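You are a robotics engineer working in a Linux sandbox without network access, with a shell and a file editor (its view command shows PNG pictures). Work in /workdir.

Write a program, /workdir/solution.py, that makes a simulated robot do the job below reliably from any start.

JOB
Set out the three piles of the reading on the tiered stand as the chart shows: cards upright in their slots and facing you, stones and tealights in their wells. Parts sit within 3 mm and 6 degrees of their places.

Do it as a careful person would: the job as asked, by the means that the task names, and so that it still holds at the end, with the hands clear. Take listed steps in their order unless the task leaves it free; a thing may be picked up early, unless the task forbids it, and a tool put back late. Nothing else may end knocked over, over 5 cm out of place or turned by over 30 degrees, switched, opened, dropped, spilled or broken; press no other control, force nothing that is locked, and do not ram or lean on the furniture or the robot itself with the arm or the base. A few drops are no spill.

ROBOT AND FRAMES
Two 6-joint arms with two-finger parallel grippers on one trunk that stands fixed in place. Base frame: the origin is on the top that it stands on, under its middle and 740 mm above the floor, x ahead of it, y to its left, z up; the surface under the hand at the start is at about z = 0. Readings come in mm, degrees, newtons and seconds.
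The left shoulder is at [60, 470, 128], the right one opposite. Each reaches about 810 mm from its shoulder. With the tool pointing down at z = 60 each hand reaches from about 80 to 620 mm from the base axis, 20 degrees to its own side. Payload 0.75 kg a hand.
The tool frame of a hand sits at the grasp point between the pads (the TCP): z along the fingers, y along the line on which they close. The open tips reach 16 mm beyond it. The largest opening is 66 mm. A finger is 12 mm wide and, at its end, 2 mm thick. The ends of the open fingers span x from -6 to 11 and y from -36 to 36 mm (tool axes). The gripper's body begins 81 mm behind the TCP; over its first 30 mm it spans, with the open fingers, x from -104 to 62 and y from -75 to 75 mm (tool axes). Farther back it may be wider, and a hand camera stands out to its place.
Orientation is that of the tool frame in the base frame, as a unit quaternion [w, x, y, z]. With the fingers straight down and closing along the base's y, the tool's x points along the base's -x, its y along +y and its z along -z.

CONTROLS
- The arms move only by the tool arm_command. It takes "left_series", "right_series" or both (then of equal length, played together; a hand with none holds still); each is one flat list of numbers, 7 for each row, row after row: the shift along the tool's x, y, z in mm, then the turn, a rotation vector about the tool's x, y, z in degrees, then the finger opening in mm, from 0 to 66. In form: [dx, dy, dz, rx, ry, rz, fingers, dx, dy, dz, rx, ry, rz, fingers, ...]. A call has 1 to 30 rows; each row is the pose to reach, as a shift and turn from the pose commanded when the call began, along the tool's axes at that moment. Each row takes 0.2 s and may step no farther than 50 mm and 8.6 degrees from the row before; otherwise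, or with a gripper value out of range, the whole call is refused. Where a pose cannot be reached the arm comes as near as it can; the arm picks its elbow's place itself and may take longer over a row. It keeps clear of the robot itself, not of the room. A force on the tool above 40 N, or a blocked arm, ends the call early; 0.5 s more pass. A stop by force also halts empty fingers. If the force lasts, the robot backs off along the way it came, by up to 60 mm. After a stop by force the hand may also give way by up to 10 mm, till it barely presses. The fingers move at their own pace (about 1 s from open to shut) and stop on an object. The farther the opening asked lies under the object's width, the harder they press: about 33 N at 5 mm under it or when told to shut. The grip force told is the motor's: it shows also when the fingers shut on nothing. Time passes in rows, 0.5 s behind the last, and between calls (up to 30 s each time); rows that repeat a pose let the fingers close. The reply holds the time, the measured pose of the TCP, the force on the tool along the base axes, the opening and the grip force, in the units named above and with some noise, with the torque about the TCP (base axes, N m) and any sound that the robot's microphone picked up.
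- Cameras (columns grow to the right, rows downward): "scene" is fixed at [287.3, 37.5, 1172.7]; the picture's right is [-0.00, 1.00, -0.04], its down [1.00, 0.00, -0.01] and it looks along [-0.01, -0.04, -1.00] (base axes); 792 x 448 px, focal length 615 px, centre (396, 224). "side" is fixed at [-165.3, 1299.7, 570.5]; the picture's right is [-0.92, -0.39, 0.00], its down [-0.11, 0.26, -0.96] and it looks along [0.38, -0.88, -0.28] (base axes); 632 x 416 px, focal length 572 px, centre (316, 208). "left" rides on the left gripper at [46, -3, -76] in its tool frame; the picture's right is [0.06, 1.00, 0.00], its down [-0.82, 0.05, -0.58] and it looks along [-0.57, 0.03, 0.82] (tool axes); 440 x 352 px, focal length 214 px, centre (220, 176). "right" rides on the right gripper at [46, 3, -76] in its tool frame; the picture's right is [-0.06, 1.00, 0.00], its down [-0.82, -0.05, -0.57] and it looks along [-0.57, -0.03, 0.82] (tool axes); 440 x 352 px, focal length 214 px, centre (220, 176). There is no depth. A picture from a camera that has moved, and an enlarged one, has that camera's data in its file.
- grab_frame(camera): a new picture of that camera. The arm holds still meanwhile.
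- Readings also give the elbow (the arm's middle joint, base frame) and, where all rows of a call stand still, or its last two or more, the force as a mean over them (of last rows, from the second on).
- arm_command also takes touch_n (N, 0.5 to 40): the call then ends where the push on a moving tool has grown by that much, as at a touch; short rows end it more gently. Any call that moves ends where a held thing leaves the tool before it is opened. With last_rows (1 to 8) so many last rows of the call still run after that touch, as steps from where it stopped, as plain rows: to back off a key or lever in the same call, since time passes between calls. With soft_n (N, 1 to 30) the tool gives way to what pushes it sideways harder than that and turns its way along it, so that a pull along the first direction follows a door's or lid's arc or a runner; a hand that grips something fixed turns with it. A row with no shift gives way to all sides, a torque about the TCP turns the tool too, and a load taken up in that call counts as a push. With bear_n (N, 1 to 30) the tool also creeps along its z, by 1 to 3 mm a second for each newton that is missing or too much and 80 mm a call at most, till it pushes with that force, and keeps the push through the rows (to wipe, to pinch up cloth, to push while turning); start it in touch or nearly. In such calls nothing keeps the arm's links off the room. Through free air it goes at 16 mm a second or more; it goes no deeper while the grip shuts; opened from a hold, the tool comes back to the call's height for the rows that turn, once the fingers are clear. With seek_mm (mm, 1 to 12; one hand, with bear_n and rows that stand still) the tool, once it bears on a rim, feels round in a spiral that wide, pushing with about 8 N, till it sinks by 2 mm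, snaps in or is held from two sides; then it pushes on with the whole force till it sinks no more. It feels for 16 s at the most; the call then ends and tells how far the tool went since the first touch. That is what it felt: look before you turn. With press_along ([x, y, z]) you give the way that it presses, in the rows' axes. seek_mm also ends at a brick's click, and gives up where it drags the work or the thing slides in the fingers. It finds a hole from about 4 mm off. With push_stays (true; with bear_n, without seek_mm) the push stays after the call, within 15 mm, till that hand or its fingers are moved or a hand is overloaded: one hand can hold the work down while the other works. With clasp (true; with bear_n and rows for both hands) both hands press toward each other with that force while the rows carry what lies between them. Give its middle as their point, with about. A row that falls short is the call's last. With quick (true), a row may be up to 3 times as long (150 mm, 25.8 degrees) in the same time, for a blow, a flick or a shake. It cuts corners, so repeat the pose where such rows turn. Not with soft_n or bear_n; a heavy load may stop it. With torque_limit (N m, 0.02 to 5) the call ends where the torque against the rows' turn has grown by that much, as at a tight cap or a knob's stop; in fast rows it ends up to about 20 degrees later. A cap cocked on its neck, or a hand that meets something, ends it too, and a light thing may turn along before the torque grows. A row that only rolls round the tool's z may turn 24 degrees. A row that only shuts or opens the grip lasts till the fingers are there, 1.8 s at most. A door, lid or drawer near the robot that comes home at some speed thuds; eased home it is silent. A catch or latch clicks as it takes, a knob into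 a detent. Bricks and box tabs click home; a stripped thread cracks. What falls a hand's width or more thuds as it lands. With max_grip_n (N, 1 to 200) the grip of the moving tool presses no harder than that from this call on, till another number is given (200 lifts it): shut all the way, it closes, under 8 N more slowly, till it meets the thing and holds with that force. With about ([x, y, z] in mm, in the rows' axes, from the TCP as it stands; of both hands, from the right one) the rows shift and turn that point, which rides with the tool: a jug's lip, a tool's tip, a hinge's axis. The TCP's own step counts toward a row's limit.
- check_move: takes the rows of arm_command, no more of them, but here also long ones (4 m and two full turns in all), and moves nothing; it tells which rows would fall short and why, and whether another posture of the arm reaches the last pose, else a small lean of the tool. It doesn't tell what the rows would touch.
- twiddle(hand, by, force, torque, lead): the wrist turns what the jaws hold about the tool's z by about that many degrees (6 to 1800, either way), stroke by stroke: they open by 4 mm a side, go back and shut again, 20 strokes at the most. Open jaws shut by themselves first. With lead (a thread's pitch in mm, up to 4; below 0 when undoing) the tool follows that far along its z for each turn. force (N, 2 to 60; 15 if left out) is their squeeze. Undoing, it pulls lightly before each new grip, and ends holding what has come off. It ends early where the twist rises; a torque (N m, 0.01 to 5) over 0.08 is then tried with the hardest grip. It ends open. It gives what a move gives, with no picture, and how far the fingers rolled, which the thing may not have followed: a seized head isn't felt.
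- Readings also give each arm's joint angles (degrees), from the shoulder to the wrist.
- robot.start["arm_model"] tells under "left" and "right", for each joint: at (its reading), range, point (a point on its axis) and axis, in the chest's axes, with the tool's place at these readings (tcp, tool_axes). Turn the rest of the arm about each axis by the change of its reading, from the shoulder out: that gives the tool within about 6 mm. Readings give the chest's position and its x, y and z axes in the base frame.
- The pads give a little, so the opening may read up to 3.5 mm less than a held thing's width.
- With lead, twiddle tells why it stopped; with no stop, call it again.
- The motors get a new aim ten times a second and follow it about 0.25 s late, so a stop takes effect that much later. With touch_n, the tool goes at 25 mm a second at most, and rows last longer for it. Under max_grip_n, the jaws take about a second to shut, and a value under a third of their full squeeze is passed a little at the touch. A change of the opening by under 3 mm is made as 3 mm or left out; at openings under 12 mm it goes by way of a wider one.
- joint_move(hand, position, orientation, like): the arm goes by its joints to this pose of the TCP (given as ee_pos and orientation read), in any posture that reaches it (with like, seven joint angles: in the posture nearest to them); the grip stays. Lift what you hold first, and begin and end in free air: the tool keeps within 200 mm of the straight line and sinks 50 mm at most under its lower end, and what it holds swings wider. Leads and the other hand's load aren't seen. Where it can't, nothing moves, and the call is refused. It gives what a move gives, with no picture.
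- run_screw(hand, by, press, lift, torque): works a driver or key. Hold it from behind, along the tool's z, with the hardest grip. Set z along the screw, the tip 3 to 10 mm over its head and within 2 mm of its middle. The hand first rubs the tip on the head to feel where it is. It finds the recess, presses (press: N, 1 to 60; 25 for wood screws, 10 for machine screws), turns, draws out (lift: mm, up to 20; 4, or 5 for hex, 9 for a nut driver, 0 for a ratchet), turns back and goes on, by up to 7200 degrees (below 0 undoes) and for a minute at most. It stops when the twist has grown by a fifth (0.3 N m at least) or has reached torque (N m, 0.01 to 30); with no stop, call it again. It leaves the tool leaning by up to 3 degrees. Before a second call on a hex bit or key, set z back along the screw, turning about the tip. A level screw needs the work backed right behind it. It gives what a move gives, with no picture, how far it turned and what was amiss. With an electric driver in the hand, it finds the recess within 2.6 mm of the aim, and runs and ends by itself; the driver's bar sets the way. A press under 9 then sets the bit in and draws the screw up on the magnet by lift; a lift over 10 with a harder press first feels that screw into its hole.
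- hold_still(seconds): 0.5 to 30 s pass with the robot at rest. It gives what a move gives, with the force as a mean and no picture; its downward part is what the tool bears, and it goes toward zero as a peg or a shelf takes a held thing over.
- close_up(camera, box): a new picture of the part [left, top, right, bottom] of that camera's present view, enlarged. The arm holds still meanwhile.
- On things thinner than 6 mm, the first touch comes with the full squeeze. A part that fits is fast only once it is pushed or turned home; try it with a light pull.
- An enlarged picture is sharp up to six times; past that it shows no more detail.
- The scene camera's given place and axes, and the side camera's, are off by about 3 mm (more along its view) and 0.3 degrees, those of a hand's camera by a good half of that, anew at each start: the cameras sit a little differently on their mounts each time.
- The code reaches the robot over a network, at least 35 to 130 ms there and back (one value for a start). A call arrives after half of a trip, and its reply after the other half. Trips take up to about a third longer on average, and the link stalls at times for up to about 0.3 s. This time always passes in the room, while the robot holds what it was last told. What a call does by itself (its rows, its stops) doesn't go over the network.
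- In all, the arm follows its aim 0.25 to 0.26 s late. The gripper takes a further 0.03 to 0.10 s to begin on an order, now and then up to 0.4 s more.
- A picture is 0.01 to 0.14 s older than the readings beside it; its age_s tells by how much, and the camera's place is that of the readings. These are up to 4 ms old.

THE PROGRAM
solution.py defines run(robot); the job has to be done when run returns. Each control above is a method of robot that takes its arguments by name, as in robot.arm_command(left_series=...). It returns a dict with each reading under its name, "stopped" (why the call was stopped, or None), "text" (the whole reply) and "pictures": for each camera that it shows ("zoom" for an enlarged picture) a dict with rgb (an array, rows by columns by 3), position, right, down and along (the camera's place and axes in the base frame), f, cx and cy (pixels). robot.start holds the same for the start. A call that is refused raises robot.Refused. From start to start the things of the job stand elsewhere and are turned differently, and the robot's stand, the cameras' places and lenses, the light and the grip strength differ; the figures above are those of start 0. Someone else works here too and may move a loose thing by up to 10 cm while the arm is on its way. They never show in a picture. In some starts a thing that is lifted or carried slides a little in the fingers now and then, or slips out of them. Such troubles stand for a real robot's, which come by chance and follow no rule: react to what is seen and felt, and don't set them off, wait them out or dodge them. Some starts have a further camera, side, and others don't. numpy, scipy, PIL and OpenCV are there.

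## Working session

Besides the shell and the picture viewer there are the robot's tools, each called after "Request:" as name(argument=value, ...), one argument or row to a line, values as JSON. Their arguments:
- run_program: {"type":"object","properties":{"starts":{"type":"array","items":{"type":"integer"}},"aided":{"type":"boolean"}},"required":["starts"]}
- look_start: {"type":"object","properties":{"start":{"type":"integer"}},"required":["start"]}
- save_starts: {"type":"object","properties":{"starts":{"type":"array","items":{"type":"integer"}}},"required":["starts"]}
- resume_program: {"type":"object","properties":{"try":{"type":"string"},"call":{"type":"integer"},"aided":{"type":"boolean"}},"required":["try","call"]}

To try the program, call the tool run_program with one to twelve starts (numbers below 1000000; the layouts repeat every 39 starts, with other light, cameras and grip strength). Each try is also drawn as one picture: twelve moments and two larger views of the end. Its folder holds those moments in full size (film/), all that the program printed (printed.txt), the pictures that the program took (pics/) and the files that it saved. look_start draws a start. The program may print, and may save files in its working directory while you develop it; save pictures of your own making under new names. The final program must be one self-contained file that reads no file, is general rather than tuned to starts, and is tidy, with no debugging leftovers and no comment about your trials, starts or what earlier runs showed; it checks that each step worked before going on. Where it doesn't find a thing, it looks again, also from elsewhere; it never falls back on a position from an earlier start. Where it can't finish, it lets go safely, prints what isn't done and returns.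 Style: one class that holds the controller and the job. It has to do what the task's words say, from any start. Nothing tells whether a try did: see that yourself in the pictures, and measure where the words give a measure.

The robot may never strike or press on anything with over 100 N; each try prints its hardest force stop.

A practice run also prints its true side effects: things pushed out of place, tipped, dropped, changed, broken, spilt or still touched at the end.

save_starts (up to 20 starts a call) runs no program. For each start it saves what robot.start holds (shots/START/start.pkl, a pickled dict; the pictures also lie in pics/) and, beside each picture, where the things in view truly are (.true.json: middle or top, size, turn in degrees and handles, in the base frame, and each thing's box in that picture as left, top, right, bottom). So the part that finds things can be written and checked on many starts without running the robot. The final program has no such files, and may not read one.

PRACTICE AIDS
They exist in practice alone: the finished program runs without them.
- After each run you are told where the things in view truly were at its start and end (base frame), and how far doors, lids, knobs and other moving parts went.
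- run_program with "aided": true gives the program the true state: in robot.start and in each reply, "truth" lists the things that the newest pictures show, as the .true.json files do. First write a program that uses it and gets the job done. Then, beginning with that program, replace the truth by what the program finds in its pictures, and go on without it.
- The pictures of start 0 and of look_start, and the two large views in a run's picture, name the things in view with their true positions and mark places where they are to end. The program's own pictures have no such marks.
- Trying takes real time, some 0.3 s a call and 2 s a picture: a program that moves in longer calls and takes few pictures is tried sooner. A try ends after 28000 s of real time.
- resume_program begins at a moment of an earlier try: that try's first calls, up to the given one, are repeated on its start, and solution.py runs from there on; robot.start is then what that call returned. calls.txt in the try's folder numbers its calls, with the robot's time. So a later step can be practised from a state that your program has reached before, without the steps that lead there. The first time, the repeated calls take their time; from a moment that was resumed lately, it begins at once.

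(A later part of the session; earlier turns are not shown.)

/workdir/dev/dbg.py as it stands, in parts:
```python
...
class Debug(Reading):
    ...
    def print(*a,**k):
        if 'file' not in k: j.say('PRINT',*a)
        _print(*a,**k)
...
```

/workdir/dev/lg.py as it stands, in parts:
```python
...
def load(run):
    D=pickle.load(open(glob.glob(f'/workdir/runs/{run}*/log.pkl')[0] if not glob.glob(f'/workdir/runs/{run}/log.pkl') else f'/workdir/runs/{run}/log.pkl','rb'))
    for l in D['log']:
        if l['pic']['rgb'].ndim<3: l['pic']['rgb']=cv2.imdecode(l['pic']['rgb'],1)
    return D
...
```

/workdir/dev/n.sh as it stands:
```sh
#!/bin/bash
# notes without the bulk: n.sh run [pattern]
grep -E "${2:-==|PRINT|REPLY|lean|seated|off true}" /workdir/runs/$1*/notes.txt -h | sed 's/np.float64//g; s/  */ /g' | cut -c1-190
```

```bash
cd /workdir && cat src/c_find.py; cat dev/dbg.py dev/full.py dev/lg.py dev/off.py dev/ed.py
```

```text
# --------------------------------------------------------------------------
# The chart and the cards

def oblong_edges(y, z, half_width, half_height, inward, step=8.0):
    """An oblong in the plane x = 0, darker inside (inward 1) or outside (-1)."""
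    corners = [(0, y + a * half_width, z + b * half_height)
               for a, b in ((-1, -1), (1, -1), (1, 1), (-1, 1))]
    sides = zip(corners, corners[1:] + corners[:1])
    return [edge(a, b, inward * unit((0, y, z) - np.add(a, b) / 2), BRIGHTNESS, step)
            for a, b in sides]


def chart_edges():
    edges = oblong_edges(0, CHART_HEIGHT / 2, CHART_WIDTH / 2, CHART_HEIGHT / 2, -1)
    del edges[2]
    for y in CHART_COLUMNS:
        for z in CHART_ROWS:
            edges += oblong_edges(y, z, *THUMBNAIL_SIZE[1:] / 2, 1)
    return np.vstack(edges)


def find_chart(view, stand):
    """The pose of the chart, which leans somewhere behind the stand."""
    edges, best = chart_edges(), (-np.inf, None)
    for y in range(-160, 161, 40):
        for yaw in range(-12, 13, 2):
            pose = stand @ frame((225, y, 5), turn(2, yaw) @ turn(1, CHART_LEAN))
            score, shift = best_shift(view, moved_edges(pose, edges), (), 24)
            if score > best[0]:
                middle = place(pose, (0, 0, CHART_ROWS[0]))
                moved = on_level(view, project(view, middle) + shift, middle[2])
                best = score, shifted(pose, moved - middle)
    return fit_edges([view], edges, best[1], (8, 8, 8, 1, 1, 2), (4, 3, 2, 2), tolerance=1.0)


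def face_grid(ys, zs):
    """Points of the plane x = 0, laid out as a picture that is seen from the front."""
    y, z = np.meshgrid(ys, zs)
    return np.dstack([0 * y, y, z])


def face_points():
    """One point for each square millimetre of a card's face."""
    return face_grid(CARD_WIDTH / 2 - 0.5 - np.arange(CARD_WIDTH),
                     CARD_HEIGHT - 0.5 - np.arange(CARD_HEIGHT))


def thumbnail_points(chart, step, pile):
    shares = (face_points() - CARD_HEIGHT / 2 * UP) / (1, CARD_WIDTH, CARD_HEIGHT)
    return place(chart, shares * THUMBNAIL_SIZE + (0, CHART_COLUMNS[pile], CHART_ROWS[step]))


def colour_tones(rgb):
    """Logarithmic brightness, redness and blueness."""
    red, green, blue = np.moveaxis(np.log(np.maximum(rgb, 0) + 4), -1, 0)
    return np.stack([(red + green + blue) / 3, red - green, blue - green], axis=-1)


def colours_at(view, points):
    return sample(view.rgb, project(view, points)[None])[0]


def hue(colours):
    """The typical redness and blueness of some colours."""
    return np.median(colour_tones(colours), axis=0)[1:]


def face_edges(face):
    """An edge model of the picture on a card, without the card's own outline."""
    tone = cv2.GaussianBlur(np.log(np.maximum(face.mean(2), 0) + 8), (0, 0), 0.8)
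    slope = np.dstack([cv2.Sobel(tone, -1, 1, 0), cv2.Sobel(tone, -1, 0, 1)]) / 8
    strength, uphill = np.linalg.norm(slope, axis=2), unit(slope)
    pixels = np.dstack(np.meshgrid(np.arange(CARD_WIDTH), np.arange(CARD_HEIGHT)))
    before, after = (sample(strength, pixels + k * uphill) for k in (-1, 1))
    crest = (strength > np.maximum(before, after)) & (strength > 0.025)
    offset = (before - after) / np.minimum(2 * (before + after - 2 * strength), -1e-9)
    downhill = np.dstack([0 * strength, uphill])
    middle = CARD_HEIGHT / 2 * UP
    points = (face_points() - offset[..., None] * downhill - middle) * PRINT_SCALE + middle
    points[..., 0] = -HALF_SIZES["card"][0]
    edges = []
    for top in range(3, int(CARD_HEIGHT) - 7, 5):
        for left in range(3, int(CARD_WIDTH) - 7, 5):
            cell = (strength * crest)[top:top + 5, left:left + 5]
            at = tuple(np.unravel_index(cell.argmax(), cell.shape) + np.array([top, left]))
            if cell.any():
                edges.append([*points[at], *np.cross((1, 0, 0), downhill[at]), *downhill[at],
                              BRIGHTNESS])
    return np.array(edges)


def find_faces(view, faces, middle):
    """Likeness and pose of the best match for each face among the cards that stand in
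    holders about a middle pose.  Only their heads show."""
    def shrunk(rgb):
        return cv2.GaussianBlur(colour_tones(rgb), (0, 0), 1.0)[::2, ::2].astype(np.float32)

    heads = [shrunk(face[1:38]) for face in faces]
    grid = face_grid(np.arange(180, -180, -1.0), np.arange(16, -54, -1.0))
    found = [(-1.0, None)] * len(faces)
    for yaw in range(-12, 13, 4):
        for x in range(-160, 181, 20):
            plane = middle @ frame((x, 0, RACK_FLOOR + CARD_HEIGHT), turn(2, yaw))
            points = place(plane, grid)
            picture = shrunk(sample(view.rgb, project(view, points)))
            for i, head in enumerate(heads):
                _, score, _, (u, v) = cv2.minMaxLoc(
                    cv2.matchTemplate(picture, head, cv2.TM_CCOEFF_NORMED))
                match = points[2 * v, 2 * u + int(CARD_WIDTH / 2)]
                if score > found[i][0] and in_picture(view, match):
                    top = on_level(view, project(view, match), plane[2, 3] - 1.5)
                    found[i] = score, frame(top - (CARD_HEIGHT - 1.5) * UP, plane[:3, :3])
    return found


# --------------------------------------------------------------------------
# The stones and the tealights

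def middle_of(kind, pose):
    return place(pose, HALF_SIZES[kind][2] * UP)


def pose_about(kind, middle, axis=UP):
    """The pose, with a level y axis, of a thing with this middle and axis."""
    axes = turn(2, np.degrees(np.arctan2(axis[1], axis[0]))) @ turn(1, angle_between(axis, UP))
    return frame(middle - HALF_SIZES[kind][2] * axes[:, 2], axes)


def squared(kind, inside):
    """A thing's pose in the tool's frame once the pads have centred and aligned it."""
    axes = inside[:3, :3]
    if kind == "card":
        axes = swing(axes[:, 0], axes[:, 0] * [0, 1, 0]) @ axes
    else:
        axes = swing(axes[:, 2], axes[:, 2] * [1, 0, 1]) @ axes
    waist = GRIP_HEIGHT[kind] * UP
    return frame(place(inside, waist) * [1, 0, 1] - axes @ waist, axes)


def box_corners(middle, half):
    return middle + np.multiply(half, 2.0 * np.indices((2, 2, 2)).reshape(3, -1).T - 1)


def ring_points(kind):
    around = turn(2, np.arange(0, 360, 6))[:, :, 0]
    return np.vstack([radius * around + z * UP for radius, z in PROFILES[kind]])


def outline_edges(kind, view, pose):
    """The edge model of a round thing's outline in a view."""
    points = ring_points(kind)
    pixels = project(view, place(pose, points)).astype(np.float32)
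    hull = cv2.convexHull(pixels, returnPoints=False).ravel()
    hull = np.r_[hull, hull[0]]
    length = np.r_[0, np.linalg.norm(np.diff(pixels[hull], axis=0), axis=1).cumsum()]
    even = np.linspace(0, length[-1], 60, endpoint=False)

    def spaced(along):
        return np.transpose([np.interp(along % length[-1], length, c) for c in points[hull].T])

    here, step = spaced(even), length[-1] / 200
    return np.c_[here, unit(spaced(even + step) - spaced(even - step)),
                 unit(here - here.mean(0)), np.full(len(here), LIKENESS)]


def paint(mask, view, points, value):
    """Fill what the hull of these points covers in a view."""
    pixels = np.clip(project(view, points), -2e4, 2e4).round().astype(np.int32)
    return cv2.fillConvexPoly(mask, cv2.convexHull(pixels), value)


def colour_classes(view, grey, covers):
    """For each pixel, the number of the nearest colour in the palette; -1 where covered."""
    view.colours = colour_tones(view.rgb) - np.r_[0, grey].astype(np.float32)
    palette = np.float32([*PART_COLOURS.values(), *OTHER_COLOURS])
    chroma = cv2.GaussianBlur(view.colours[..., 1:], (0, 0), 0.8)
    classes = np.linalg.norm(chroma[:, :, None] - palette, axis=-1).argmin(-1).astype(np.int16)
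    for points in covers:
        if (((points - view.pose[:3, 3]) @ view.pose[:3, 2]) > 0).any():
            paint(classes, view, points, -1)
    return classes


def coloured_like(view, part):
    return view.classes == list(PART_COLOURS).index((part.colour, part.kind))


def find_blobs(view, part, supports):
    """Patches of a part's colour and size, the likeliest first."""
    mask = cv2.morphologyEx(np.uint8(coloured_like(view, part)), cv2.MORPH_OPEN, np.ones((2, 2)))
    mask = cv2.morphologyEx(mask, cv2.MORPH_CLOSE, np.ones((5, 5)))
    count, labels, stats, centres = cv2.connectedComponentsWithStats(mask)
    eye, blobs = view.pose[:3, 3], []
    for i in 1 + np.flatnonzero(stats[1:, 4] > 30):
        line = eye + np.arange(40.0, 1700, 2)[:, None] * rays(view, centres[i])
        gaps = clearance(np.c_[line, np.zeros(len(line))][:, None], supports)
        point = line[max(0, np.argmax(gaps < 0) - 10)]
        area = stats[i, 4] * ((point - eye) @ view.pose[:3, 2] / view.f) ** 2 / 900
        spread = np.linalg.eigvalsh(np.cov(np.nonzero(labels == i)))
        fullness = stats[i, 4] / (4 * np.pi * spread[1])
        if gaps.min() < 0 and 0.2 < area < 2.2 and fullness > 0.25:
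            blobs.append(Record(point=point, view=view, pixel=centres[i],
                                colour=np.median(view.colours[labels == i], axis=0),
                                flaw=abs(np.log(area)) + 2 * max(0, 0.6 - fullness)))
    return sorted(blobs, key=lambda blob: blob.flaw)


def set_likeness(view, colour):
    view.tones[..., LIKENESS] = -np.linalg.norm((view.colours - colour) * [0.3, 1, 1], axis=-1)


def crossing(blobs):
    """The point nearest to the lines of sight of some blobs."""
    normal, pull = 1e-3 * np.eye(3), 1e-3 * blobs[0].point
    for blob in blobs:
        ray = rays(blob.view, blob.pixel)
        across = np.eye(3) - np.outer(ray, ray)
        normal, pull = normal + across, pull + across @ blob.view.pose[:3, 3]
    return np.linalg.solve(normal, pull)


def fit_part(kind, blobs, solids):
    """The pose of a round thing, standing or lying, from its blobs in several views."""
    for blob in blobs:
        set_likeness(blob.view, blob.colour)
    views, point = [blob.view for blob in blobs], crossing(blobs)
    axes = [UP, *(turn(2, np.arange(0, 360, 45)) @ (1, 0, 0 if kind == "stone" else 0.8))]
    fits = []
    for axis in axes:
        start = pose_about(kind, point, axis)
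        start = shifted(start, point - place(start, ring_points(kind).mean(0) * 0.9))
        fits.append(fit_edges(views, partial(outline_edges, kind), start, (8, 8, 8, 25, 25, 1),
                              (16, 12, 8, 5, 4), solids, 1.2, aim=0.25))
    return max(fits, key=lambda fit: fit.count + 3 * fit.pose[2, 2])



import pickle, time, traceback
np.set_printoptions(suppress=True, precision=1, linewidth=200)
TNAMES={'top card of pile 1':'moon card','middle card of pile 1':'heart card','low card of pile 1':'river card','top card of pile 2':'flame card','middle card of pile 2':'sun card','low card of pile 2':'key card',
 'top card of pile 3':'leaf card','middle card of pile 3':'star card','low card of pile 3':'feather card','green stone':'jade marker','pink stone':'rose quartz marker','blue stone':'lapis marker','yellow tealight':'yellow tealight','teal tealight':'teal tealight','pink tealight':'pink tealight'}
def tname(t): return next(v for k,v in TNAMES.items() if k in t.name)
def r1(x): return np.round(np.asarray(x,float),1)
class Debug(Reading):
    def __init__(s, robot):
        s.log=[]; s.truth={}; s.calls=-1; s.tag=''; s.t0=time.time(); s.notes=open('notes.txt','w'); s.t=0; s.fresh={}
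        class Spy:
            start=robot.start; Refused=robot.Refused
            def __getattr__(_,n):
                def f(**k):
                    s.calls+=1
                    r=getattr(robot,n)(**k); s.t=r.get('t',s.t)
                    if r.get('pictures'): s.fresh={t['name']:t for t in r.get('truth') or []}; s.truth.update(s.fresh)
                    if r.get('stopped') or 'ound' in r['text'].replace('round',''): s.say('REPLY',r.get('stopped'),[l for l in r['text'].split('\n') if 'ound' in l],r.get('left_joint angles'),r.get('right_joint angles'))
                    return r
                return f
        s.calls=0
        super().__init__(Spy())
    def say(s,*a):
        print(f'[{s.calls} t={s.t:.0f} p{len(s.log)-1}]',*a,file=s.notes,flush=True)
    def view(s, picture, arm):
        v=super().view(picture, arm)
        if not any(picture is p for p in s.robot.start['pictures'].values()):
            pic=dict(picture); pic['rgb']=cv2.imencode('.png',picture['rgb'])[1]
            s.log.append(dict(pic=pic,pose=v.pose.copy(),balls=v.balls.astype(np.float32),camera=v.camera,tag=s.tag,t=s.t,call=s.calls,truth=s.fresh,
               arms=[dict(read_q=a.read_q,error=a.error.copy(),mount=a.mount,base=a.base,tool=a.tool,width=a.width,grip=getattr(a,'grip',None),held=a.held and a.held.name) for a in s.arms],
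               things=[dict(name=t.name,kind=t.kind,pose=t.pose,exact=t.exact) for t in s.things],racks=list(s.racks),chart=s.chart))
            v.n=len(s.log)-1; v.truth=s.fresh
        return v
    def anchor(s,arm,*a):
        s.say('ANCHOR',arm.name,r1(arm.q-arm.goal) if arm.goal is not None else ''); super().anchor(arm,*a)
    def W(s):
        y0=round(s.stand[1,3]/50)*50
        return frame((291,y0,0))@invert(s.stand)
    def vs(s,thing,pose,truth=None):
        t=(s.fresh if truth is None else truth).get(tname(thing))
        if t is None or pose is None: return 'no truth'
        p=s.W()@pose
        return f"err {r1(middle_of(thing.kind,p)-t['centre'])} tilt {angle_between(p[:3,2],UP):.1f}/{t.get('tilt')}"
    def fitted(s,what,view,thing,fit):
        if what=='stand':
            s.say('   steady',view.camera,fit.count,round(fit.share,2),r1(difference(view.pose,fit.pose)))
        else: s.say('   fit',what,tname(thing),view.camera,fit.count,round(fit.share,2),s.vs(thing,fit.pose,view.truth))
    def stage(s,what,arm,*a):
        if what=='plan':
            leg,t=arm,a[0]; s.tag=tname(t)
            if leg is None: s.say('== DONE' if t.done else '== NO PLAN',tname(t),r1(middle_of(t.kind,t.pose)-middle_of(t.kind,t.goal.pose)),'true',s.off(t)); return
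            T=t.pose@leg.grip
            s.say('== plan',tname(t),leg.arm.name,round(leg.cost,1),'goal' if leg.target is t.goal else ('stop',r1(leg.target.pose[:3,3]),r1(leg.target.pose[:3,2])),'z',T[:3,2].round(2).tolist(),'at',r1(middle_of(t.kind,t.pose)),'off',r1(middle_of(t.kind,t.pose)-middle_of(t.kind,t.goal.pose)))
        elif what=='shut': s.say('  shut',arm.width,arm.squeeze,'idle',arm.idle_squeeze)
        elif what=='gauged': s.say('  gauged foot-goal',r1(difference(arm.held.goal.pose,arm.tool@invert(arm.aim))[:5]),'sq',arm.squeeze)
        elif what=='down': s.downs=getattr(s,'downs',[])+[f'{a[0]:.1f}/{a[1]:.1f}']
        elif what=='seated': s.say('  seated',*s.downs,r1(difference(arm.held.goal.pose,arm.tool@invert(arm.aim))[:5]),'pad',r1(place(invert(arm.held.goal.pose)@arm.tool@invert(arm.aim),(0,0,128))[0])); s.downs=[]
        elif what=='lean': s.say('  lean',round(a[1],1),'true',s.off(a[0]))
        elif what=='off': s.say('  off true',s.off(a[0]))
    def off(s,t):
        x=s.fresh.get(tname(t))
        return None if x is None else (r1(x['centre']-middle_of(t.kind,s.W()@t.goal.pose)).tolist(),x.get('tilt'))
    def save(s):
        pickle.dump(dict(log=s.log,stand=s.stand,scene_pose=s.scene_pose,greys=s.greys,start=s.robot.start,things=[{k:(vars(v) if k=='goal' else v) for k,v in vars(t).items()} for t in s.things],error=[a.error for a in s.arms]),open('log.pkl','wb'))
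        _print('calls',s.calls,'pics',len(s.log),'t',round(s.t),'real',round(time.time()-s.t0),'cpu',round(time.process_time()))
_print=print
def debug_run(robot,f):
    global print
    j=Debug(robot)
    def print(*a,**k):
        if 'file' not in k: j.say('PRINT',*a)
        _print(*a,**k)
    try: f(j)
    except Exception: _print(traceback.format_exc()[-1500:])
    finally: j.save()
def run(robot): debug_run(robot,lambda j:j.lay_out())
import pickle,numpy as np,cv2,glob
def load(run):
    D=pickle.load(open(glob.glob(f'/workdir/runs/{run}*/log.pkl')[0] if not glob.glob(f'/workdir/runs/{run}/log.pkl') else f'/workdir/runs/{run}/log.pkl','rb'))
    for l in D['log']:
        if l['pic']['rgb'].ndim<3: l['pic']['rgb']=cv2.imdecode(l['pic']['rgb'],1)
    return D
def tile(ims,name,cols=4,size=(440,352)):
    ims=[cv2.resize(np.clip(i,0,255).astype(np.uint8),size,interpolation=cv2.INTER_AREA) if size else np.clip(i,0,255).astype(np.uint8) for i in ims]
    while len(ims)%cols: ims.append(ims[0]*0)
    cv2.imwrite('/workdir/view/'+name,np.vstack([np.hstack(ims[i:i+cols]) for i in range(0,len(ims),cols)])[...,::-1])
def label(im,t): return cv2.putText(np.ascontiguousarray(np.clip(im,0,255).astype(np.uint8)),t,(4,14),0,.45,(255,255,0),1)
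def mont(L,idx,name,cols=4,size=(440,352)):
    tile([label(cv2.resize(L[i]['pic']['rgb'],(440,352)),f"{i} {L[i]['tag']} {L[i]['camera']}") for i in idx],name,cols,size)
if __name__=='__main__':
    import sys
    L=load(sys.argv[1])['log']; idx=eval('['+sys.argv[2]+']'); idx=[j for i in idx for j in (i if isinstance(i,range) else [i])]
    c=min(len(idx),int(sys.argv[3]) if len(sys.argv)>3 else 4); mont(L,idx,'m.png',c,(440,352) if c<4 else (330,264))
import sys,pickle,time,glob; sys.path.insert(0,'/workdir/dev')
exec(''.join(open(f).read() for f in sorted(glob.glob('/workdir/src/[a-z]_*.py'))));exec(open('/workdir/dev/stub.py').read())
from tru import truth
from lg import *
np.set_printoptions(suppress=True,precision=2,linewidth=200)
def offline(s):
    j=Reading(Record(start=pickle.load(open(f'/workdir/shots/{s}/start.pkl','rb'))));T=truth(s);y0=T['leaf card']['centre'][1]-345
    j.stand=frame((291,y0,0));stub_world(j,T,y0);j.surveyed=True
    for t in j.things: t.exact=True;t.done=False;t.false_leads=[]
    for a in j.arms: a.q=np.array([-8.0*a.side,-28,105,0,100,-8.0*a.side]);a.goal=a.q;a.tool=forward(a.shoulder,a.q)
    return j
def at(D,n):
    """the controller's state at picture n, and that view"""
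    j=Reading(Record(start=D['start']));l=D['log'][n];j.stand=D['stand'];j.chart=l['chart'];j.racks=l['racks'];j.greys=D.get('greys',{});j.scene_pose=D.get('scene_pose');j.surveyed=True
    j.things=[]
    for t,u in zip(l['things'],D['things']):
        r=Record(**{**u,**t});r.goal=Record(**u['goal']);r.false_leads=[];j.things.append(r)
    for a,x in zip(j.arms,l['arms']):
        a.error=x['error'];a.read=forward(a.base,x['read_q']);a.width=x['width'];j.correct(a);a.goal=a.q;a.grip=x['grip'];a.held=next((t for t in j.things if t.name==x['held']),None)
    v=make_view(l['pic'],l['pose'],l['balls'].astype(float));v.camera=l['camera'];v.tag=l['tag'];v.l=l;v.truth=l.get('truth');v.zoom=v.f/D['start']['pictures'][v.camera]['f']
    return j,v
def euler(p): return Rotation.from_matrix(p[:3,:3]).as_euler('ZYX',degrees=True)
def draw(v,P,col=(255,0,0),im=None):
    im=np.clip(v.rgb*1.3,0,255).astype(np.uint8) if im is None else im
    for p in project(v,P): cv2.circle(im,tuple(np.clip(p*4,-9999,9999).round().astype(int).tolist()),3,col,-1,shift=2)
    return im
exec(open('/workdir/dev/dbg.py').read().split('class Debug')[0])
np.set_printoptions(suppress=True,precision=2,linewidth=200)
A='/workdir/src/a_geom.py';B='/workdir/src/b_edges.py';C='/workdir/src/c_find.py';D='/workdir/src/d_motion.py';E='/workdir/src/e_look.py';F='/workdir/src/f_handle.py';G='/workdir/src/g_job.py';DBG='/workdir/dev/dbg.py'
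def sub(f,a,b):
    s=open(f).read(); assert s.count(a)==1,(f,a,s.count(a)); open(f,'w').write(s.replace(a,b))
def between(f,a,b,new):
    s=open(f).read(); assert s.count(a)==1,(f,a,s.count(a)); i=s.index(a); j=len(s) if b is None else s.index(b,i+1); open(f,'w').write(s[:i]+new+s[j:])
```

```bash
cd /workdir && ls runs | tail -8 && ls runs/019_start0 | head -20 && dev/n.sh 019_start0 '==|PRINT|REPLY|seated|off true|gauged' | head -90
```

```text
016_start4
017_start0
017_start13
018_start4
019_start0
019_start13
019_start22
019_start7
calls.txt
film
film.png
log.pkl
notes.txt
pics
printed.txt
solution.py
[68 t=127 p31] == plan rose quartz marker left 0.1 goal z [0.09, 0.09, -0.99] at [234.6 251.5 30. ] off [ 8.4 216.7 -10. ]
[77 t=144 p33] gauged foot-goal [-0.5 0.8 35.4 1.2 -0. ] sq 33.5
[79 t=146 p34] gauged foot-goal [-0.1 -0.7 17.3 0.3 0.5] sq 33.2
[86 t=154 p34] seated 7.5/0.2 6.7/2.9 1.3/0.9 1.0/4.2 [ 0.4 -0.3 1.2 -0.1 0.6] pad 1.3
[88 t=157 p34] off true ([-0.3, -1.0, 16.0], 1)
[93 t=168 p36] == DONE rose quartz marker [ 0. -0.5 2.2] true ([-0.3, -1.0, 0.0], 0)
[99 t=186 p38] == plan teal tealight right 0.0 goal z [-0.0, 0.0, -1.0] at [ 244.6 -233.4 16.5] off [ 18.4 -210.3 -13. ]
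[109 t=204 p40] gauged foot-goal [ 0.7 0.1 33.3 0.2 0.1] sq 32.8
[111 t=206 p41] gauged foot-goal [ 0.8 0.7 15. 0.5 0. ] sq 33.5
[118 t=214 p41] seated 8.5/1.8 6.4/3.2 4.8/5.0 1.9/5.6 1.8/9.0 [0.9 1.9 1.9 1.3 0. ] pad -0.4
[120 t=218 p41] off true ([0.7, -0.1, 12.5], 2)
[124 t=228 p43] == NO PLAN teal tealight [ 1.2 0.4 -2.8] true ([0.7, 0.9, 0.5], 0)
[124 t=228 p43] == plan yellow tealight left 0.2 goal z [-0.1, 0.09, -0.99] at [310.8 234.1 16.5] off [ 84.6 139.2 -13. ]
[134 t=248 p45] gauged foot-goal [-0.9 -0.4 31.8 0.9 0.1] sq 32.9
[136 t=250 p46] gauged foot-goal [ 0.4 -0.4 15.7 -0.4 0.2] sq 33.2
[142 t=257 p46] seated 5.3/0.0 2.4/0.6 0.1/1.8 -0.1/5.1 [ 0.6 -0.2 0.2 -0.4 0.1] pad 1.0
[144 t=260 p46] off true ([-0.3, -0.1, 15.5], 1)
[148 t=266 p48] == DONE yellow tealight [-0. -0.4 1.1] true ([-0.3, -0.1, 0.5], 0)
[153 t=279 p50] == plan pink tealight right 0.7 goal z [0.06, 0.0, -1.0] at [ 469.9 -168.5 15.4] off [243.6 -27.4 -14.1]
[163 t=295 p52] gauged foot-goal [-0.1 0.7 29.7 -1.3 2. ] sq 32.3
[165 t=297 p53] gauged foot-goal [ 0.3 -0.9 16.9 -0. 0.4] sq 31.9
[174 t=306 p53] seated 7.6/2.7 4.1/2.7 3.7/5.8 2.6/8.2 [ 2.4 3.4 2.8 1. -1.4] pad 1.9
[176 t=310 p53] off true ([-0.3, 0.9, 17.5], 1)
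[180 t=319 p55] == plan pink tealight right 0.7 goal z [0.01, 0.07, -1.0] at [ 228.7 -137. 34.1] off [2.3 4.1 4.6]
[190 t=338 p57] gauged foot-goal [-1.2 -0.2 31. 0.4 -0.3] sq 32.6
[192 t=339 p58] gauged foot-goal [ 1.5 0.9 15.6 0.3 0.1] sq 32.8
[200 t=348 p58] seated 5.8/1.6 2.2/1.5 0.4/3.2 0.2/6.4 [ 0.7 1.4 0.1 -0.1 0.4] pad 1.1
[202 t=351 p58] off true ([0.7, 0.9, 15.5], 1)
[206 t=356 p60] == DONE pink tealight [0.1 0.8 1.2] true ([-0.3, 0.9, 0.5], 0)
[211 t=370 p62] == plan jade marker right 10.8 ('stop', array([ 152. , -126.3, 14.5]), array([-1., 0., 0.])) z [0.13, -0.03, -0.99] at [ 487.2 -102.6 14.5] off [ 261. -255.4 -25.5]
[214 t=381 p63] PRINT the green stone of pile 1 has been moved
[218 t=388 p65] == plan jade marker right 10.8 ('stop', array([ 152. , -126.3, 14.5]), array([-1., 0., 0.])) z [0.13, -0.03, -0.99] at [ 486.6 -103.1 14.5] off [ 260.4 -255.9 -25.5]
[230 t=414 p67] gauged foot-goal [ -73.9 -277.9 22.2 127.5 1. ] sq 32.8
[232 t=415 p68] gauged foot-goal [ -74.6 -278.4 6.8 -127.1 -0. ] sq 32.6
[238 t=422 p68] seated -0.0/0.5 -2.7/1.2 -3.8/3.6 [ -74.5 -278.4 -8.3 -127.3 -0.1] pad -202.5
[240 t=425 p68] off true ([-97.3, -278.0, -11.0], 88)
[244 t=430 p70] == plan jade marker right 3.1 goal z [0.71, 0.02, -0.71] at [ 130.2 -125.6 14.5] off [ -96. -278.3 -25.5]
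[255 t=457 p72] gauged foot-goal [ 2.4 3.4 36.2 -1.6 3.5] sq 32.9
[257 t=459 p73] gauged foot-goal [-2.3 -1.6 16.6 -0.2 0.3] sq 33.7
[265 t=467 p73] seated 12.9/2.2 9.0/1.8 5.1/1.4 4.2/4.0 [ 0.9 0.3 4.1 0.3 -0.9] pad -0.8
[267 t=471 p73] off true ([-5.3, -3.0, 19.0], 4)
[272 t=483 p75] == DONE jade marker [-0.7 -0.3 1.8] true ([-0.3, 0.0, 0.0], 0)
[276 t=495 p77] == plan lapis marker left 0.4 goal z [-0.25, 0.06, -0.97] at [506.1 351.3 21. ] off [279.8 434.6 -19. ]
[283 t=508 p78] REPLY stopped in row 7 (left hand): the held thing left the tool; the commanded pose is now the measured one [] [28.9, 25.2, 0.0, 64.1, -0.3, 79.5, 20.8] [8.2, -28.1, 0.0, 10
[286 t=512 p78] PRINT the left arm was stopped in row 7 (left hand): the held thing left the tool; the commanded pose is now the measured one
[290 t=519 p80] == plan lapis marker left 5.4 goal z [-0.5, -0.34, -0.79] at [544.7 318.4 14.5] off [318.4 401.7 -25.5]
[301 t=542 p82] gauged foot-goal [-0.6 -0.3 29.6 0.1 0.6] sq 33.2
[303 t=543 p83] gauged foot-goal [ 2. -3.6 15.8 -4.9 -2.1] sq 32.7
[305 t=545 p84] gauged foot-goal [-0.9 1.1 19.2 -0.5 -0. ] sq 33.0
[315 t=556 p84] seated 9.0/-0.5 7.1/1.1 6.1/3.4 5.1/5.9 0.6/4.9 0.6/8.3 [ 0.6 -2.5 1. -1. -1.5] pad -1.5
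[317 t=559 p84] off true ([-3.3, 3.0, 19.0], 5)
[323 t=572 p86] == DONE lapis marker [-1.4 0.1 1.7] true ([-1.3, 0.0, 0.0], 0)
[323 t=572 p86] == plan moon card right 3.5 goal z [0.01, 0.77, -0.64] at [ 313.2 -340.7 82.1] off [ -58.7 -462.6 -55.9]
[333 t=597 p88] gauged foot-goal [ 0.6 -0.3 45.3 0.2 -0.3] sq 31.7
[335 t=598 p89] gauged foot-goal [-1.5 2.7 28. -0.3 -0.3] sq 31.7
[345 t=609 p89] seated 12.1/0.7 9.4/1.6 5.1/2.6 1.3/4.0 0.6/8.2 [ 2. -3.2 0.3 -1.7 -1.8] pad -2.1
[348 t=613 p90] off true ([-5.0, -1.0, 0.0], 5)
[348 t=613 p90] == plan moon card left 0.7 goal z [0.09, 0.0, -1.0] at [366.2 121.1 138. ] off [-5.8 -0.8 -0. ]
[359 t=639 p92] gauged foot-goal [ 0.3 -2.8 45.2 0. -0.9] sq 32.9
[361 t=641 p93] gauged foot-goal [-0.3 1. 29.2 0.1 -0.1] sq 33.2
[371 t=653 p93] seated 18.4/3.4 17.8/6.4 12.1/4.2 7.0/2.6 5.5/4.6 3.3/5.9 3.2/9.3 [ 2. -2.6 5.1 -0.6 -1.2] pad -0.6
[374 t=656 p94] off true ([3.0, -1.0, 0.0], 3)
[374 t=656 p94] == plan moon card left 0.5 goal z [-0.05, -0.17, -0.98] at [375.6 120.3 138.2] off [ 3.7 -1.5 0.2]
[385 t=678 p96] gauged foot-goal [ 0.6 -0. 42.8 0.1 -0.7] sq 31.0
[387 t=680 p97] gauged foot-goal [-0.4 -1.2 27.2 0.1 -0.2] sq 30.6
[398 t=692 p97] seated 16.5/2.3 12.0/1.4 8.5/1.4 5.9/2.4 2.1/2.2 1.9/5.7 [ 1.6 -0. 2. 0.5 -1.1] pad -0.9
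[401 t=695 p98] off true ([0.0, 2.0, 0.0], 0)
[401 t=695 p98] == DONE moon card [-0.3 0.9 0.6] true ([0.0, 2.0, 0.0], 0)
[401 t=695 p98] == plan leaf card left 3.0 goal z [0.0, -0.77, -0.64] at [382. 348.6 82.1] off [ 10. 462.7 -55.9]
[412 t=722 p100] gauged foot-goal [ 1.4 -6.9 39.4 -0.7 -0.8] sq 32.4
[414 t=723 p101] gauged foot-goal [ 0.4 -1.9 26.1 0.3 -0. ] sq 32.0
[423 t=732 p102] gauged foot-goal [ 3.2 11.1 22.1 1.3 -0.2] sq 31.8
[425 t=733 p103] gauged foot-goal [ 3. 2.2 24. 0.4 -0.2] sq 31.9
[427 t=734 p104] gauged foot-goal [ 0. -0.8 21.9 0.6 0.1] sq 31.7
[435 t=744 p104] seated 15.9/0.9 16.0/4.4 16.0/7.8 14.9/-0.8 14.8/2.5 10.8/2.1 4.2/0.8 1.0/2.0 0.7/5.2 [-2. 1.7 0.8 0.8 0.3] pad -1.4
[438 t=747 p105] off true ([0.0, 2.0, 0.0], 0)
[438 t=747 p105] == plan leaf card right 0.1 goal z [0.0, 0.18, -0.98] at [ 369.1 -112.3 141.5] off [-2.9 1.8 3.5]
[452 t=777 p107] gauged foot-goal [ 0.2 1.5 41.2 0.1 0.5] sq 32.6
[454 t=779 p108] gauged foot-goal [ 2.2 -1.2 25.1 0.4 -0.3] sq 32.8
[467 t=792 p109] gauged foot-goal [-0.7 0.7 27. -0.5 0. ] sq 33.2
[481 t=806 p109] seated 16.1/-0.8 13.3/-0.0 13.1/3.3 13.0/6.6 12.5/9.6 15.6/-0.1 15.0/2.9 12.6/4.0 9.0/3.9 7.0/5.7 2.8/5.2 2.6/8.6 [-1.5 -0.4 5.7 -0.8 -0.1] pad -1.8
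[484 t=809 p110] off true ([-5.0, -1.0, 0.0], 5)
[487 t=817 p111] == plan leaf card right 0.8 goal z [0.08, 0.17, -0.98] at [ 366.6 -115.8 138.1] off [-5.4 -1.6 0.1]
[489 t=818 p112] PRINT the top card of pile 3 is not where it was
[489 t=818 p112] PRINT the top card of pile 3 is not to be seen
[489 t=818 p112] PRINT the top card of pile 3 is not to be seen
[489 t=818 p112] PRINT the top card of pile 3 is not to be seen
[489 t=818 p112] == plan heart card right 2.3 goal z [0.01, 0.64, -0.77] at [ 433.7 -341.2 82.1] off [ 103.8 -463. -30.9]
[501 t=843 p114] gauged foot-goal [ 2.4 0.4 43. -0. -0.1] sq 32.4
[503 t=845 p115] gauged foot-goal [ 1.3 1. 24.8 -0.1 -0. ] sq 32.7
```

View /workdir/start0/pics/000_side.png

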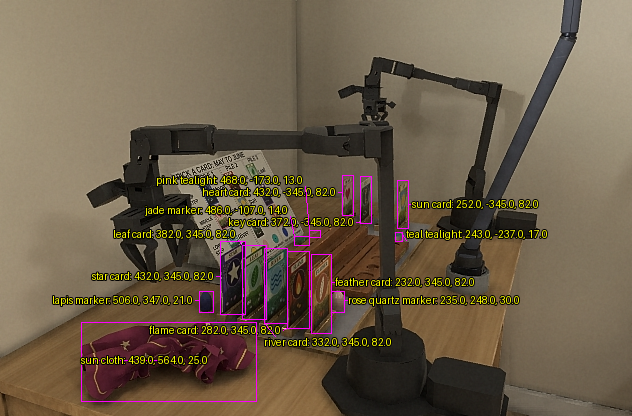

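```bash
cd /workdir && cat > dev/st.py <<'E'
import sys,pickle,glob
for run in sys.argv[1:]:
    D=pickle.load(open(glob.glob(f'/workdir/runs/{run}/log.pkl')[0],'rb'))
    last=None
    for i,l in enumerate(D['log']):
        t=(l.get('truth') or {}).get('tiered stand')
        if t:
            k=(tuple(t['centre']),t.get('yaw'))
            if k!=last: print(run,i,l['call'],round(l['t']),l['tag'],k)
            last=k
E
python3 dev/st.py 019_start0 019_start22 019_start13 019_start7 018_start4
```

```text
019_start0 1 11 18  ((291.0, 0.0, 46.0), -90.0)
019_start0 119 535 898 star card ((290.0, 0.0, 46.0), -90.0)
019_start0 127 572 934 star card ((289.0, 0.0, 46.0), -90.0)
019_start0 131 591 952 star card ((288.0, 0.0, 46.0), -91.0)
019_start0 139 631 991 star card ((284.0, 0.0, 46.0), -92.0)
019_start0 143 650 1009 star card ((282.0, 0.0, 46.0), -92.0)
019_start0 151 691 1050 star card ((280.0, 1.0, 46.0), -93.0)
019_start0 152 693 1051 star card ((280.0, 0.0, 46.0), -93.0)
019_start0 234 1198 1538 star card ((280.0, -1.0, 46.0), -93.0)
019_start0 305 1790 2151 feather card ((280.0, -2.0, 46.0), -93.0)
019_start0 434 2705 3071 sun card ((281.0, -2.0, 46.0), -93.0)
019_start0 456 2892 3284 key card ((281.0, -1.0, 46.0), -93.0)
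019_start0 470 2970 3360 key card ((282.0, -1.0, 46.0), -93.0)
019_start0 526 3429 3835 river card ((282.0, -2.0, 46.0), -93.0)
019_start0 534 3473 3883 river card ((283.0, -2.0, 46.0), -93.0)
019_start0 584 3718 4102 river card ((284.0, -2.0, 46.0), -93.0)
019_start22 1 11 17  ((291.0, -100.0, 46.0), -90.0)
019_start22 94 473 714 star card ((290.0, -100.0, 46.0), -90.0)
019_start22 125 775 1118 moon card ((291.0, -100.0, 46.0), -90.0)
019_start22 142 876 1228 heart card ((292.0, -100.0, 46.0), -90.0)
019_start22 147 911 1262 heart card ((294.0, -99.0, 46.0), -91.0)
019_start22 151 929 1277 heart card ((295.0, -99.0, 46.0), -91.0)
019_start22 155 952 1298 heart card ((297.0, -99.0, 46.0), -91.0)
019_start22 163 993 1335 heart card ((299.0, -98.0, 46.0), -92.0)
019_start22 164 995 1336 heart card ((300.0, -98.0, 46.0), -92.0)
019_start22 167 1017 1358 heart card ((301.0, -98.0, 46.0), -92.0)
019_start22 211 1329 1679 river card ((301.0, -99.0, 46.0), -92.0)
019_start22 231 1484 1833 river card ((302.0, -99.0, 46.0), -92.0)
019_start22 240 1539 1887 river card ((312.0, -98.0, 46.0), -95.0)
019_start22 248 1579 1923 river card ((316.0, -98.0, 46.0), -96.0)
019_start22 271 1756 2114 river card ((316.0, -99.0, 46.0), -96.0)
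019_start22 320 2076 2430 river card ((317.0, -99.0, 46.0), -96.0)
019_start13 1 12 19  ((291.0, 0.0, 46.0), -90.0)
019_start7 1 11 20  ((291.0, 0.0, 46.0), -90.0)
019_start7 116 477 813 flame card ((290.0, 0.0, 46.0), -90.0)
019_start7 131 576 1000 lapis marker ((291.0, 0.0, 46.0), -90.0)
018_start4 1 11 16  ((291.0, 0.0, 46.0), -90.0)
```

```bash
cd /workdir && dev/n.sh 019_start0 '==|PRINT|REPLY|seated|off true|gauged|fit card' | awk -F'[][ ]' '$2>=489 && $2<=700' | head -70
```

```text
[489 t=818 p112] fit card leaf card right 148 0.42 err [-1.4 -1.4 4. ] tilt 3.1/5
[489 t=818 p112] PRINT the top card of pile 3 is not where it was
[489 t=818 p112] PRINT the top card of pile 3 is not to be seen
[489 t=818 p112] PRINT the top card of pile 3 is not to be seen
[489 t=818 p112] PRINT the top card of pile 3 is not to be seen
[489 t=818 p112] == plan heart card right 2.3 goal z [0.01, 0.64, -0.77] at [ 433.7 -341.2 82.1] off [ 103.8 -463. -30.9]
[491 t=821 p113] fit card heart card right 250 0.78 err [0.4 0.4 1.3] tilt 0.2/0
[491 t=821 p113] fit card heart card right 254 0.8 err [0.8 0.4 0.5] tilt 0.0/0
[501 t=843 p114] fit card heart card left 264 0.8 err [ 0.3 -0.5 -1. ] tilt 0.1/0
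[501 t=843 p114] gauged foot-goal [ 2.4 0.4 43. -0. -0.1] sq 32.4
[503 t=845 p115] fit card heart card left 258 0.79 err [ 1.3 1. -0.2] tilt 0.1/0
[503 t=845 p115] gauged foot-goal [ 1.3 1. 24.8 -0.1 -0. ] sq 32.7
[517 t=860 p115] seated 22.0/3.8 17.6/2.9 12.8/1.7 7.7/0.1 7.0/3.1 1.4/1.1 -0.7/2.2 -0.6/5.2 [-2. 0.3 -0.5 0.4 1.3] pad 0.8
[520 t=863 p116] fit card heart card left 264 0.82 err [-0. -0.8 -0.4] tilt 0.2/0
[520 t=863 p116] fit card heart card left 254 0.79 err [-0.3 -0.5 -0.1] tilt 0.0/0
[520 t=863 p116] off true ([0.0, -1.0, 0.0], 0)
[520 t=863 p116] == DONE heart card [-0.3 -1.5 -0.1] true ([0.0, -1.0, 0.0], 0)
[520 t=863 p116] == plan star card left 2.0 goal z [0.0, -0.64, -0.77] at [431.9 348.4 82.1] off [101.9 462.6 -30.9]
[523 t=872 p117] fit card star card left 244 0.72 err [ 0.5 1.5 -0.1] tilt 0.3/0
[523 t=872 p117] fit card star card left 246 0.72 err [0.3 1.5 0.1] tilt 0.3/0
[533 t=897 p118] fit card star card right 60 0.16 err [ 0.4 -13. -12.5] tilt 3.2/7
[533 t=897 p118] gauged foot-goal [32.8 12. 47.8 -0.2 -2. ] sq 32.9
[535 t=898 p119] fit card star card right 69 0.19 err [ -2. -11.3 -10. ] tilt 3.7/7
[535 t=898 p119] gauged foot-goal [33.3 9.4 47.6 -1.7 -2.9] sq 33.4
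[537 t=900 p120] fit card star card right 77 0.21 err [-10.8 2.7 1.4] tilt 2.9/7
[537 t=900 p120] gauged foot-goal [33.4 8.6 47.3 -1.7 -2.8] sq 33.0
[539 t=901 p121] fit card star card right 64 0.17 err [ -1.6 -15.6 -11.7] tilt 4.6/7
[539 t=901 p121] gauged foot-goal [33.5 8.5 47.3 -1.7 -2.8] sq 32.7
[541 t=902 p122] fit card star card right 76 0.21 err [-10.8 2.5 0.2] tilt 3.0/7
[541 t=902 p122] gauged foot-goal [33.2 8.4 47.3 -1.7 -2.7] sq 33.1
[554 t=917 p123] fit card star card right 68 0.19 err [ 0.7 -5.1 -8.6] tilt 2.9/6
[554 t=917 p123] gauged foot-goal [34.5 8.5 43.1 -1.4 -2.5] sq 33.0
[556 t=918 p124] fit card star card right 83 0.23 err [ 3.6 -2.4 -10.1] tilt 3.4/6
[556 t=918 p124] gauged foot-goal [34.1 8.4 43.2 -1.3 -2.5] sq 32.9
[558 t=919 p125] fit card star card right 74 0.21 err [ 1.4 -3.8 -7.6] tilt 2.8/6
[558 t=919 p125] gauged foot-goal [34.5 7.3 43.1 -1.6 -2.5] sq 32.8
[560 t=920 p126] fit card star card right 76 0.21 err [-1.2 -7.7 -6.6] tilt 3.0/6
[560 t=920 p126] gauged foot-goal [34.4 7.1 43. -1.6 -2.5] sq 33.1
[572 t=934 p127] fit card star card right 78 0.21 err [-0.4 -8.6 -8.5] tilt 3.1/5
[572 t=934 p127] gauged foot-goal [34.1 8.2 42.4 -1.5 -2.1] sq 32.1
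[574 t=935 p128] fit card star card right 66 0.18 err [ 0.1 -6.9 -7.4] tilt 2.9/5
[574 t=935 p128] gauged foot-goal [33.6 7.7 42.5 -1.4 -2.1] sq 32.7
[576 t=936 p129] fit card star card right 66 0.18 err [-1.4 -8.5 -6.3] tilt 2.6/5
[576 t=936 p129] gauged foot-goal [33.9 7.4 42.4 -1.5 -2.1] sq 32.4
[578 t=937 p130] fit card star card right 82 0.23 err [-1.6 -9.2 -8.3] tilt 2.6/5
[578 t=937 p130] gauged foot-goal [34. 7.3 42.4 -1.6 -2.2] sq 33.0
[591 t=952 p131] fit card star card right 68 0.19 err [ 3.3 -6.4 -8.8] tilt 2.7/6
[591 t=952 p131] gauged foot-goal [33.1 8.2 43.4 -1.7 -2.4] sq 32.5
[593 t=953 p132] fit card star card right 68 0.19 err [ 0.7 -11.2 -7.3] tilt 3.4/6
[593 t=953 p132] gauged foot-goal [32.4 7.7 43. -1.7 -2.4] sq 32.9
[595 t=954 p133] fit card star card right 67 0.21 err [-2.4 -4.9 21.8] tilt 1.8/6
[595 t=954 p133] gauged foot-goal [32.1 7.6 42.9 -1.7 -2.4] sq 32.7
[597 t=955 p134] fit card star card right 94 0.27 err [ -1.9 -10.2 -0.6] tilt 3.1/6
[597 t=955 p134] gauged foot-goal [31.7 7.9 43. -1.6 -2.3] sq 33.3
[610 t=970 p135] fit card star card right 71 0.22 err [-0.4 2.8 16.9] tilt 3.0/5
[610 t=970 p135] gauged foot-goal [32.3 9.4 50.5 -2. -2.3] sq 32.6
[612 t=971 p136] fit card star card right 71 0.19 err [-12.2 0.9 2.3] tilt 2.2/6
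[612 t=971 p136] gauged foot-goal [31.5 8.6 50.5 -2. -2.3] sq 33.0
[614 t=972 p137] fit card star card right 63 0.17 err [ 2.4 -6.7 -13.5] tilt 3.0/6
[614 t=972 p137] gauged foot-goal [31.2 8.4 50.4 -2. -2.3] sq 32.8
[616 t=973 p138] fit card star card right 76 0.23 err [-1.8 1.5 16.6] tilt 3.0/6
[616 t=973 p138] gauged foot-goal [30.8 8.2 50.5 -2. -2.3] sq 32.9
[631 t=991 p139] fit card star card right 83 0.23 err [ 1.1 -13.2 -5.3] tilt 4.1/6
[631 t=991 p139] gauged foot-goal [23.4 0.3 53.3 -2.6 -2.1] sq 33.1
[633 t=992 p140] fit card star card right 85 0.23 err [-3.8 -9.7 -7.5] tilt 3.6/7
[633 t=992 p140] gauged foot-goal [21.6 0.4 53.2 -2.3 -2. ] sq 32.9
[635 t=993 p141] fit card star card right 83 0.23 err [-2.8 -7. -9.5] tilt 3.7/6
[635 t=993 p141] gauged foot-goal [22.3 -0.6 52.9 -2.4 -2.2] sq 33.3
[637 t=994 p142] fit card star card right 78 0.21 err [-3.9 -9.6 -8.3] tilt 2.8/6
[637 t=994 p142] gauged foot-goal [22.7 -1. 52.9 -2.5 -2.3] sq 32.7
```

```bash
cd /workdir && python3 dev/lg.py 019_start0 "112,117,118,119,120,123,127,131,139" 3
```

```text
(no output)
```

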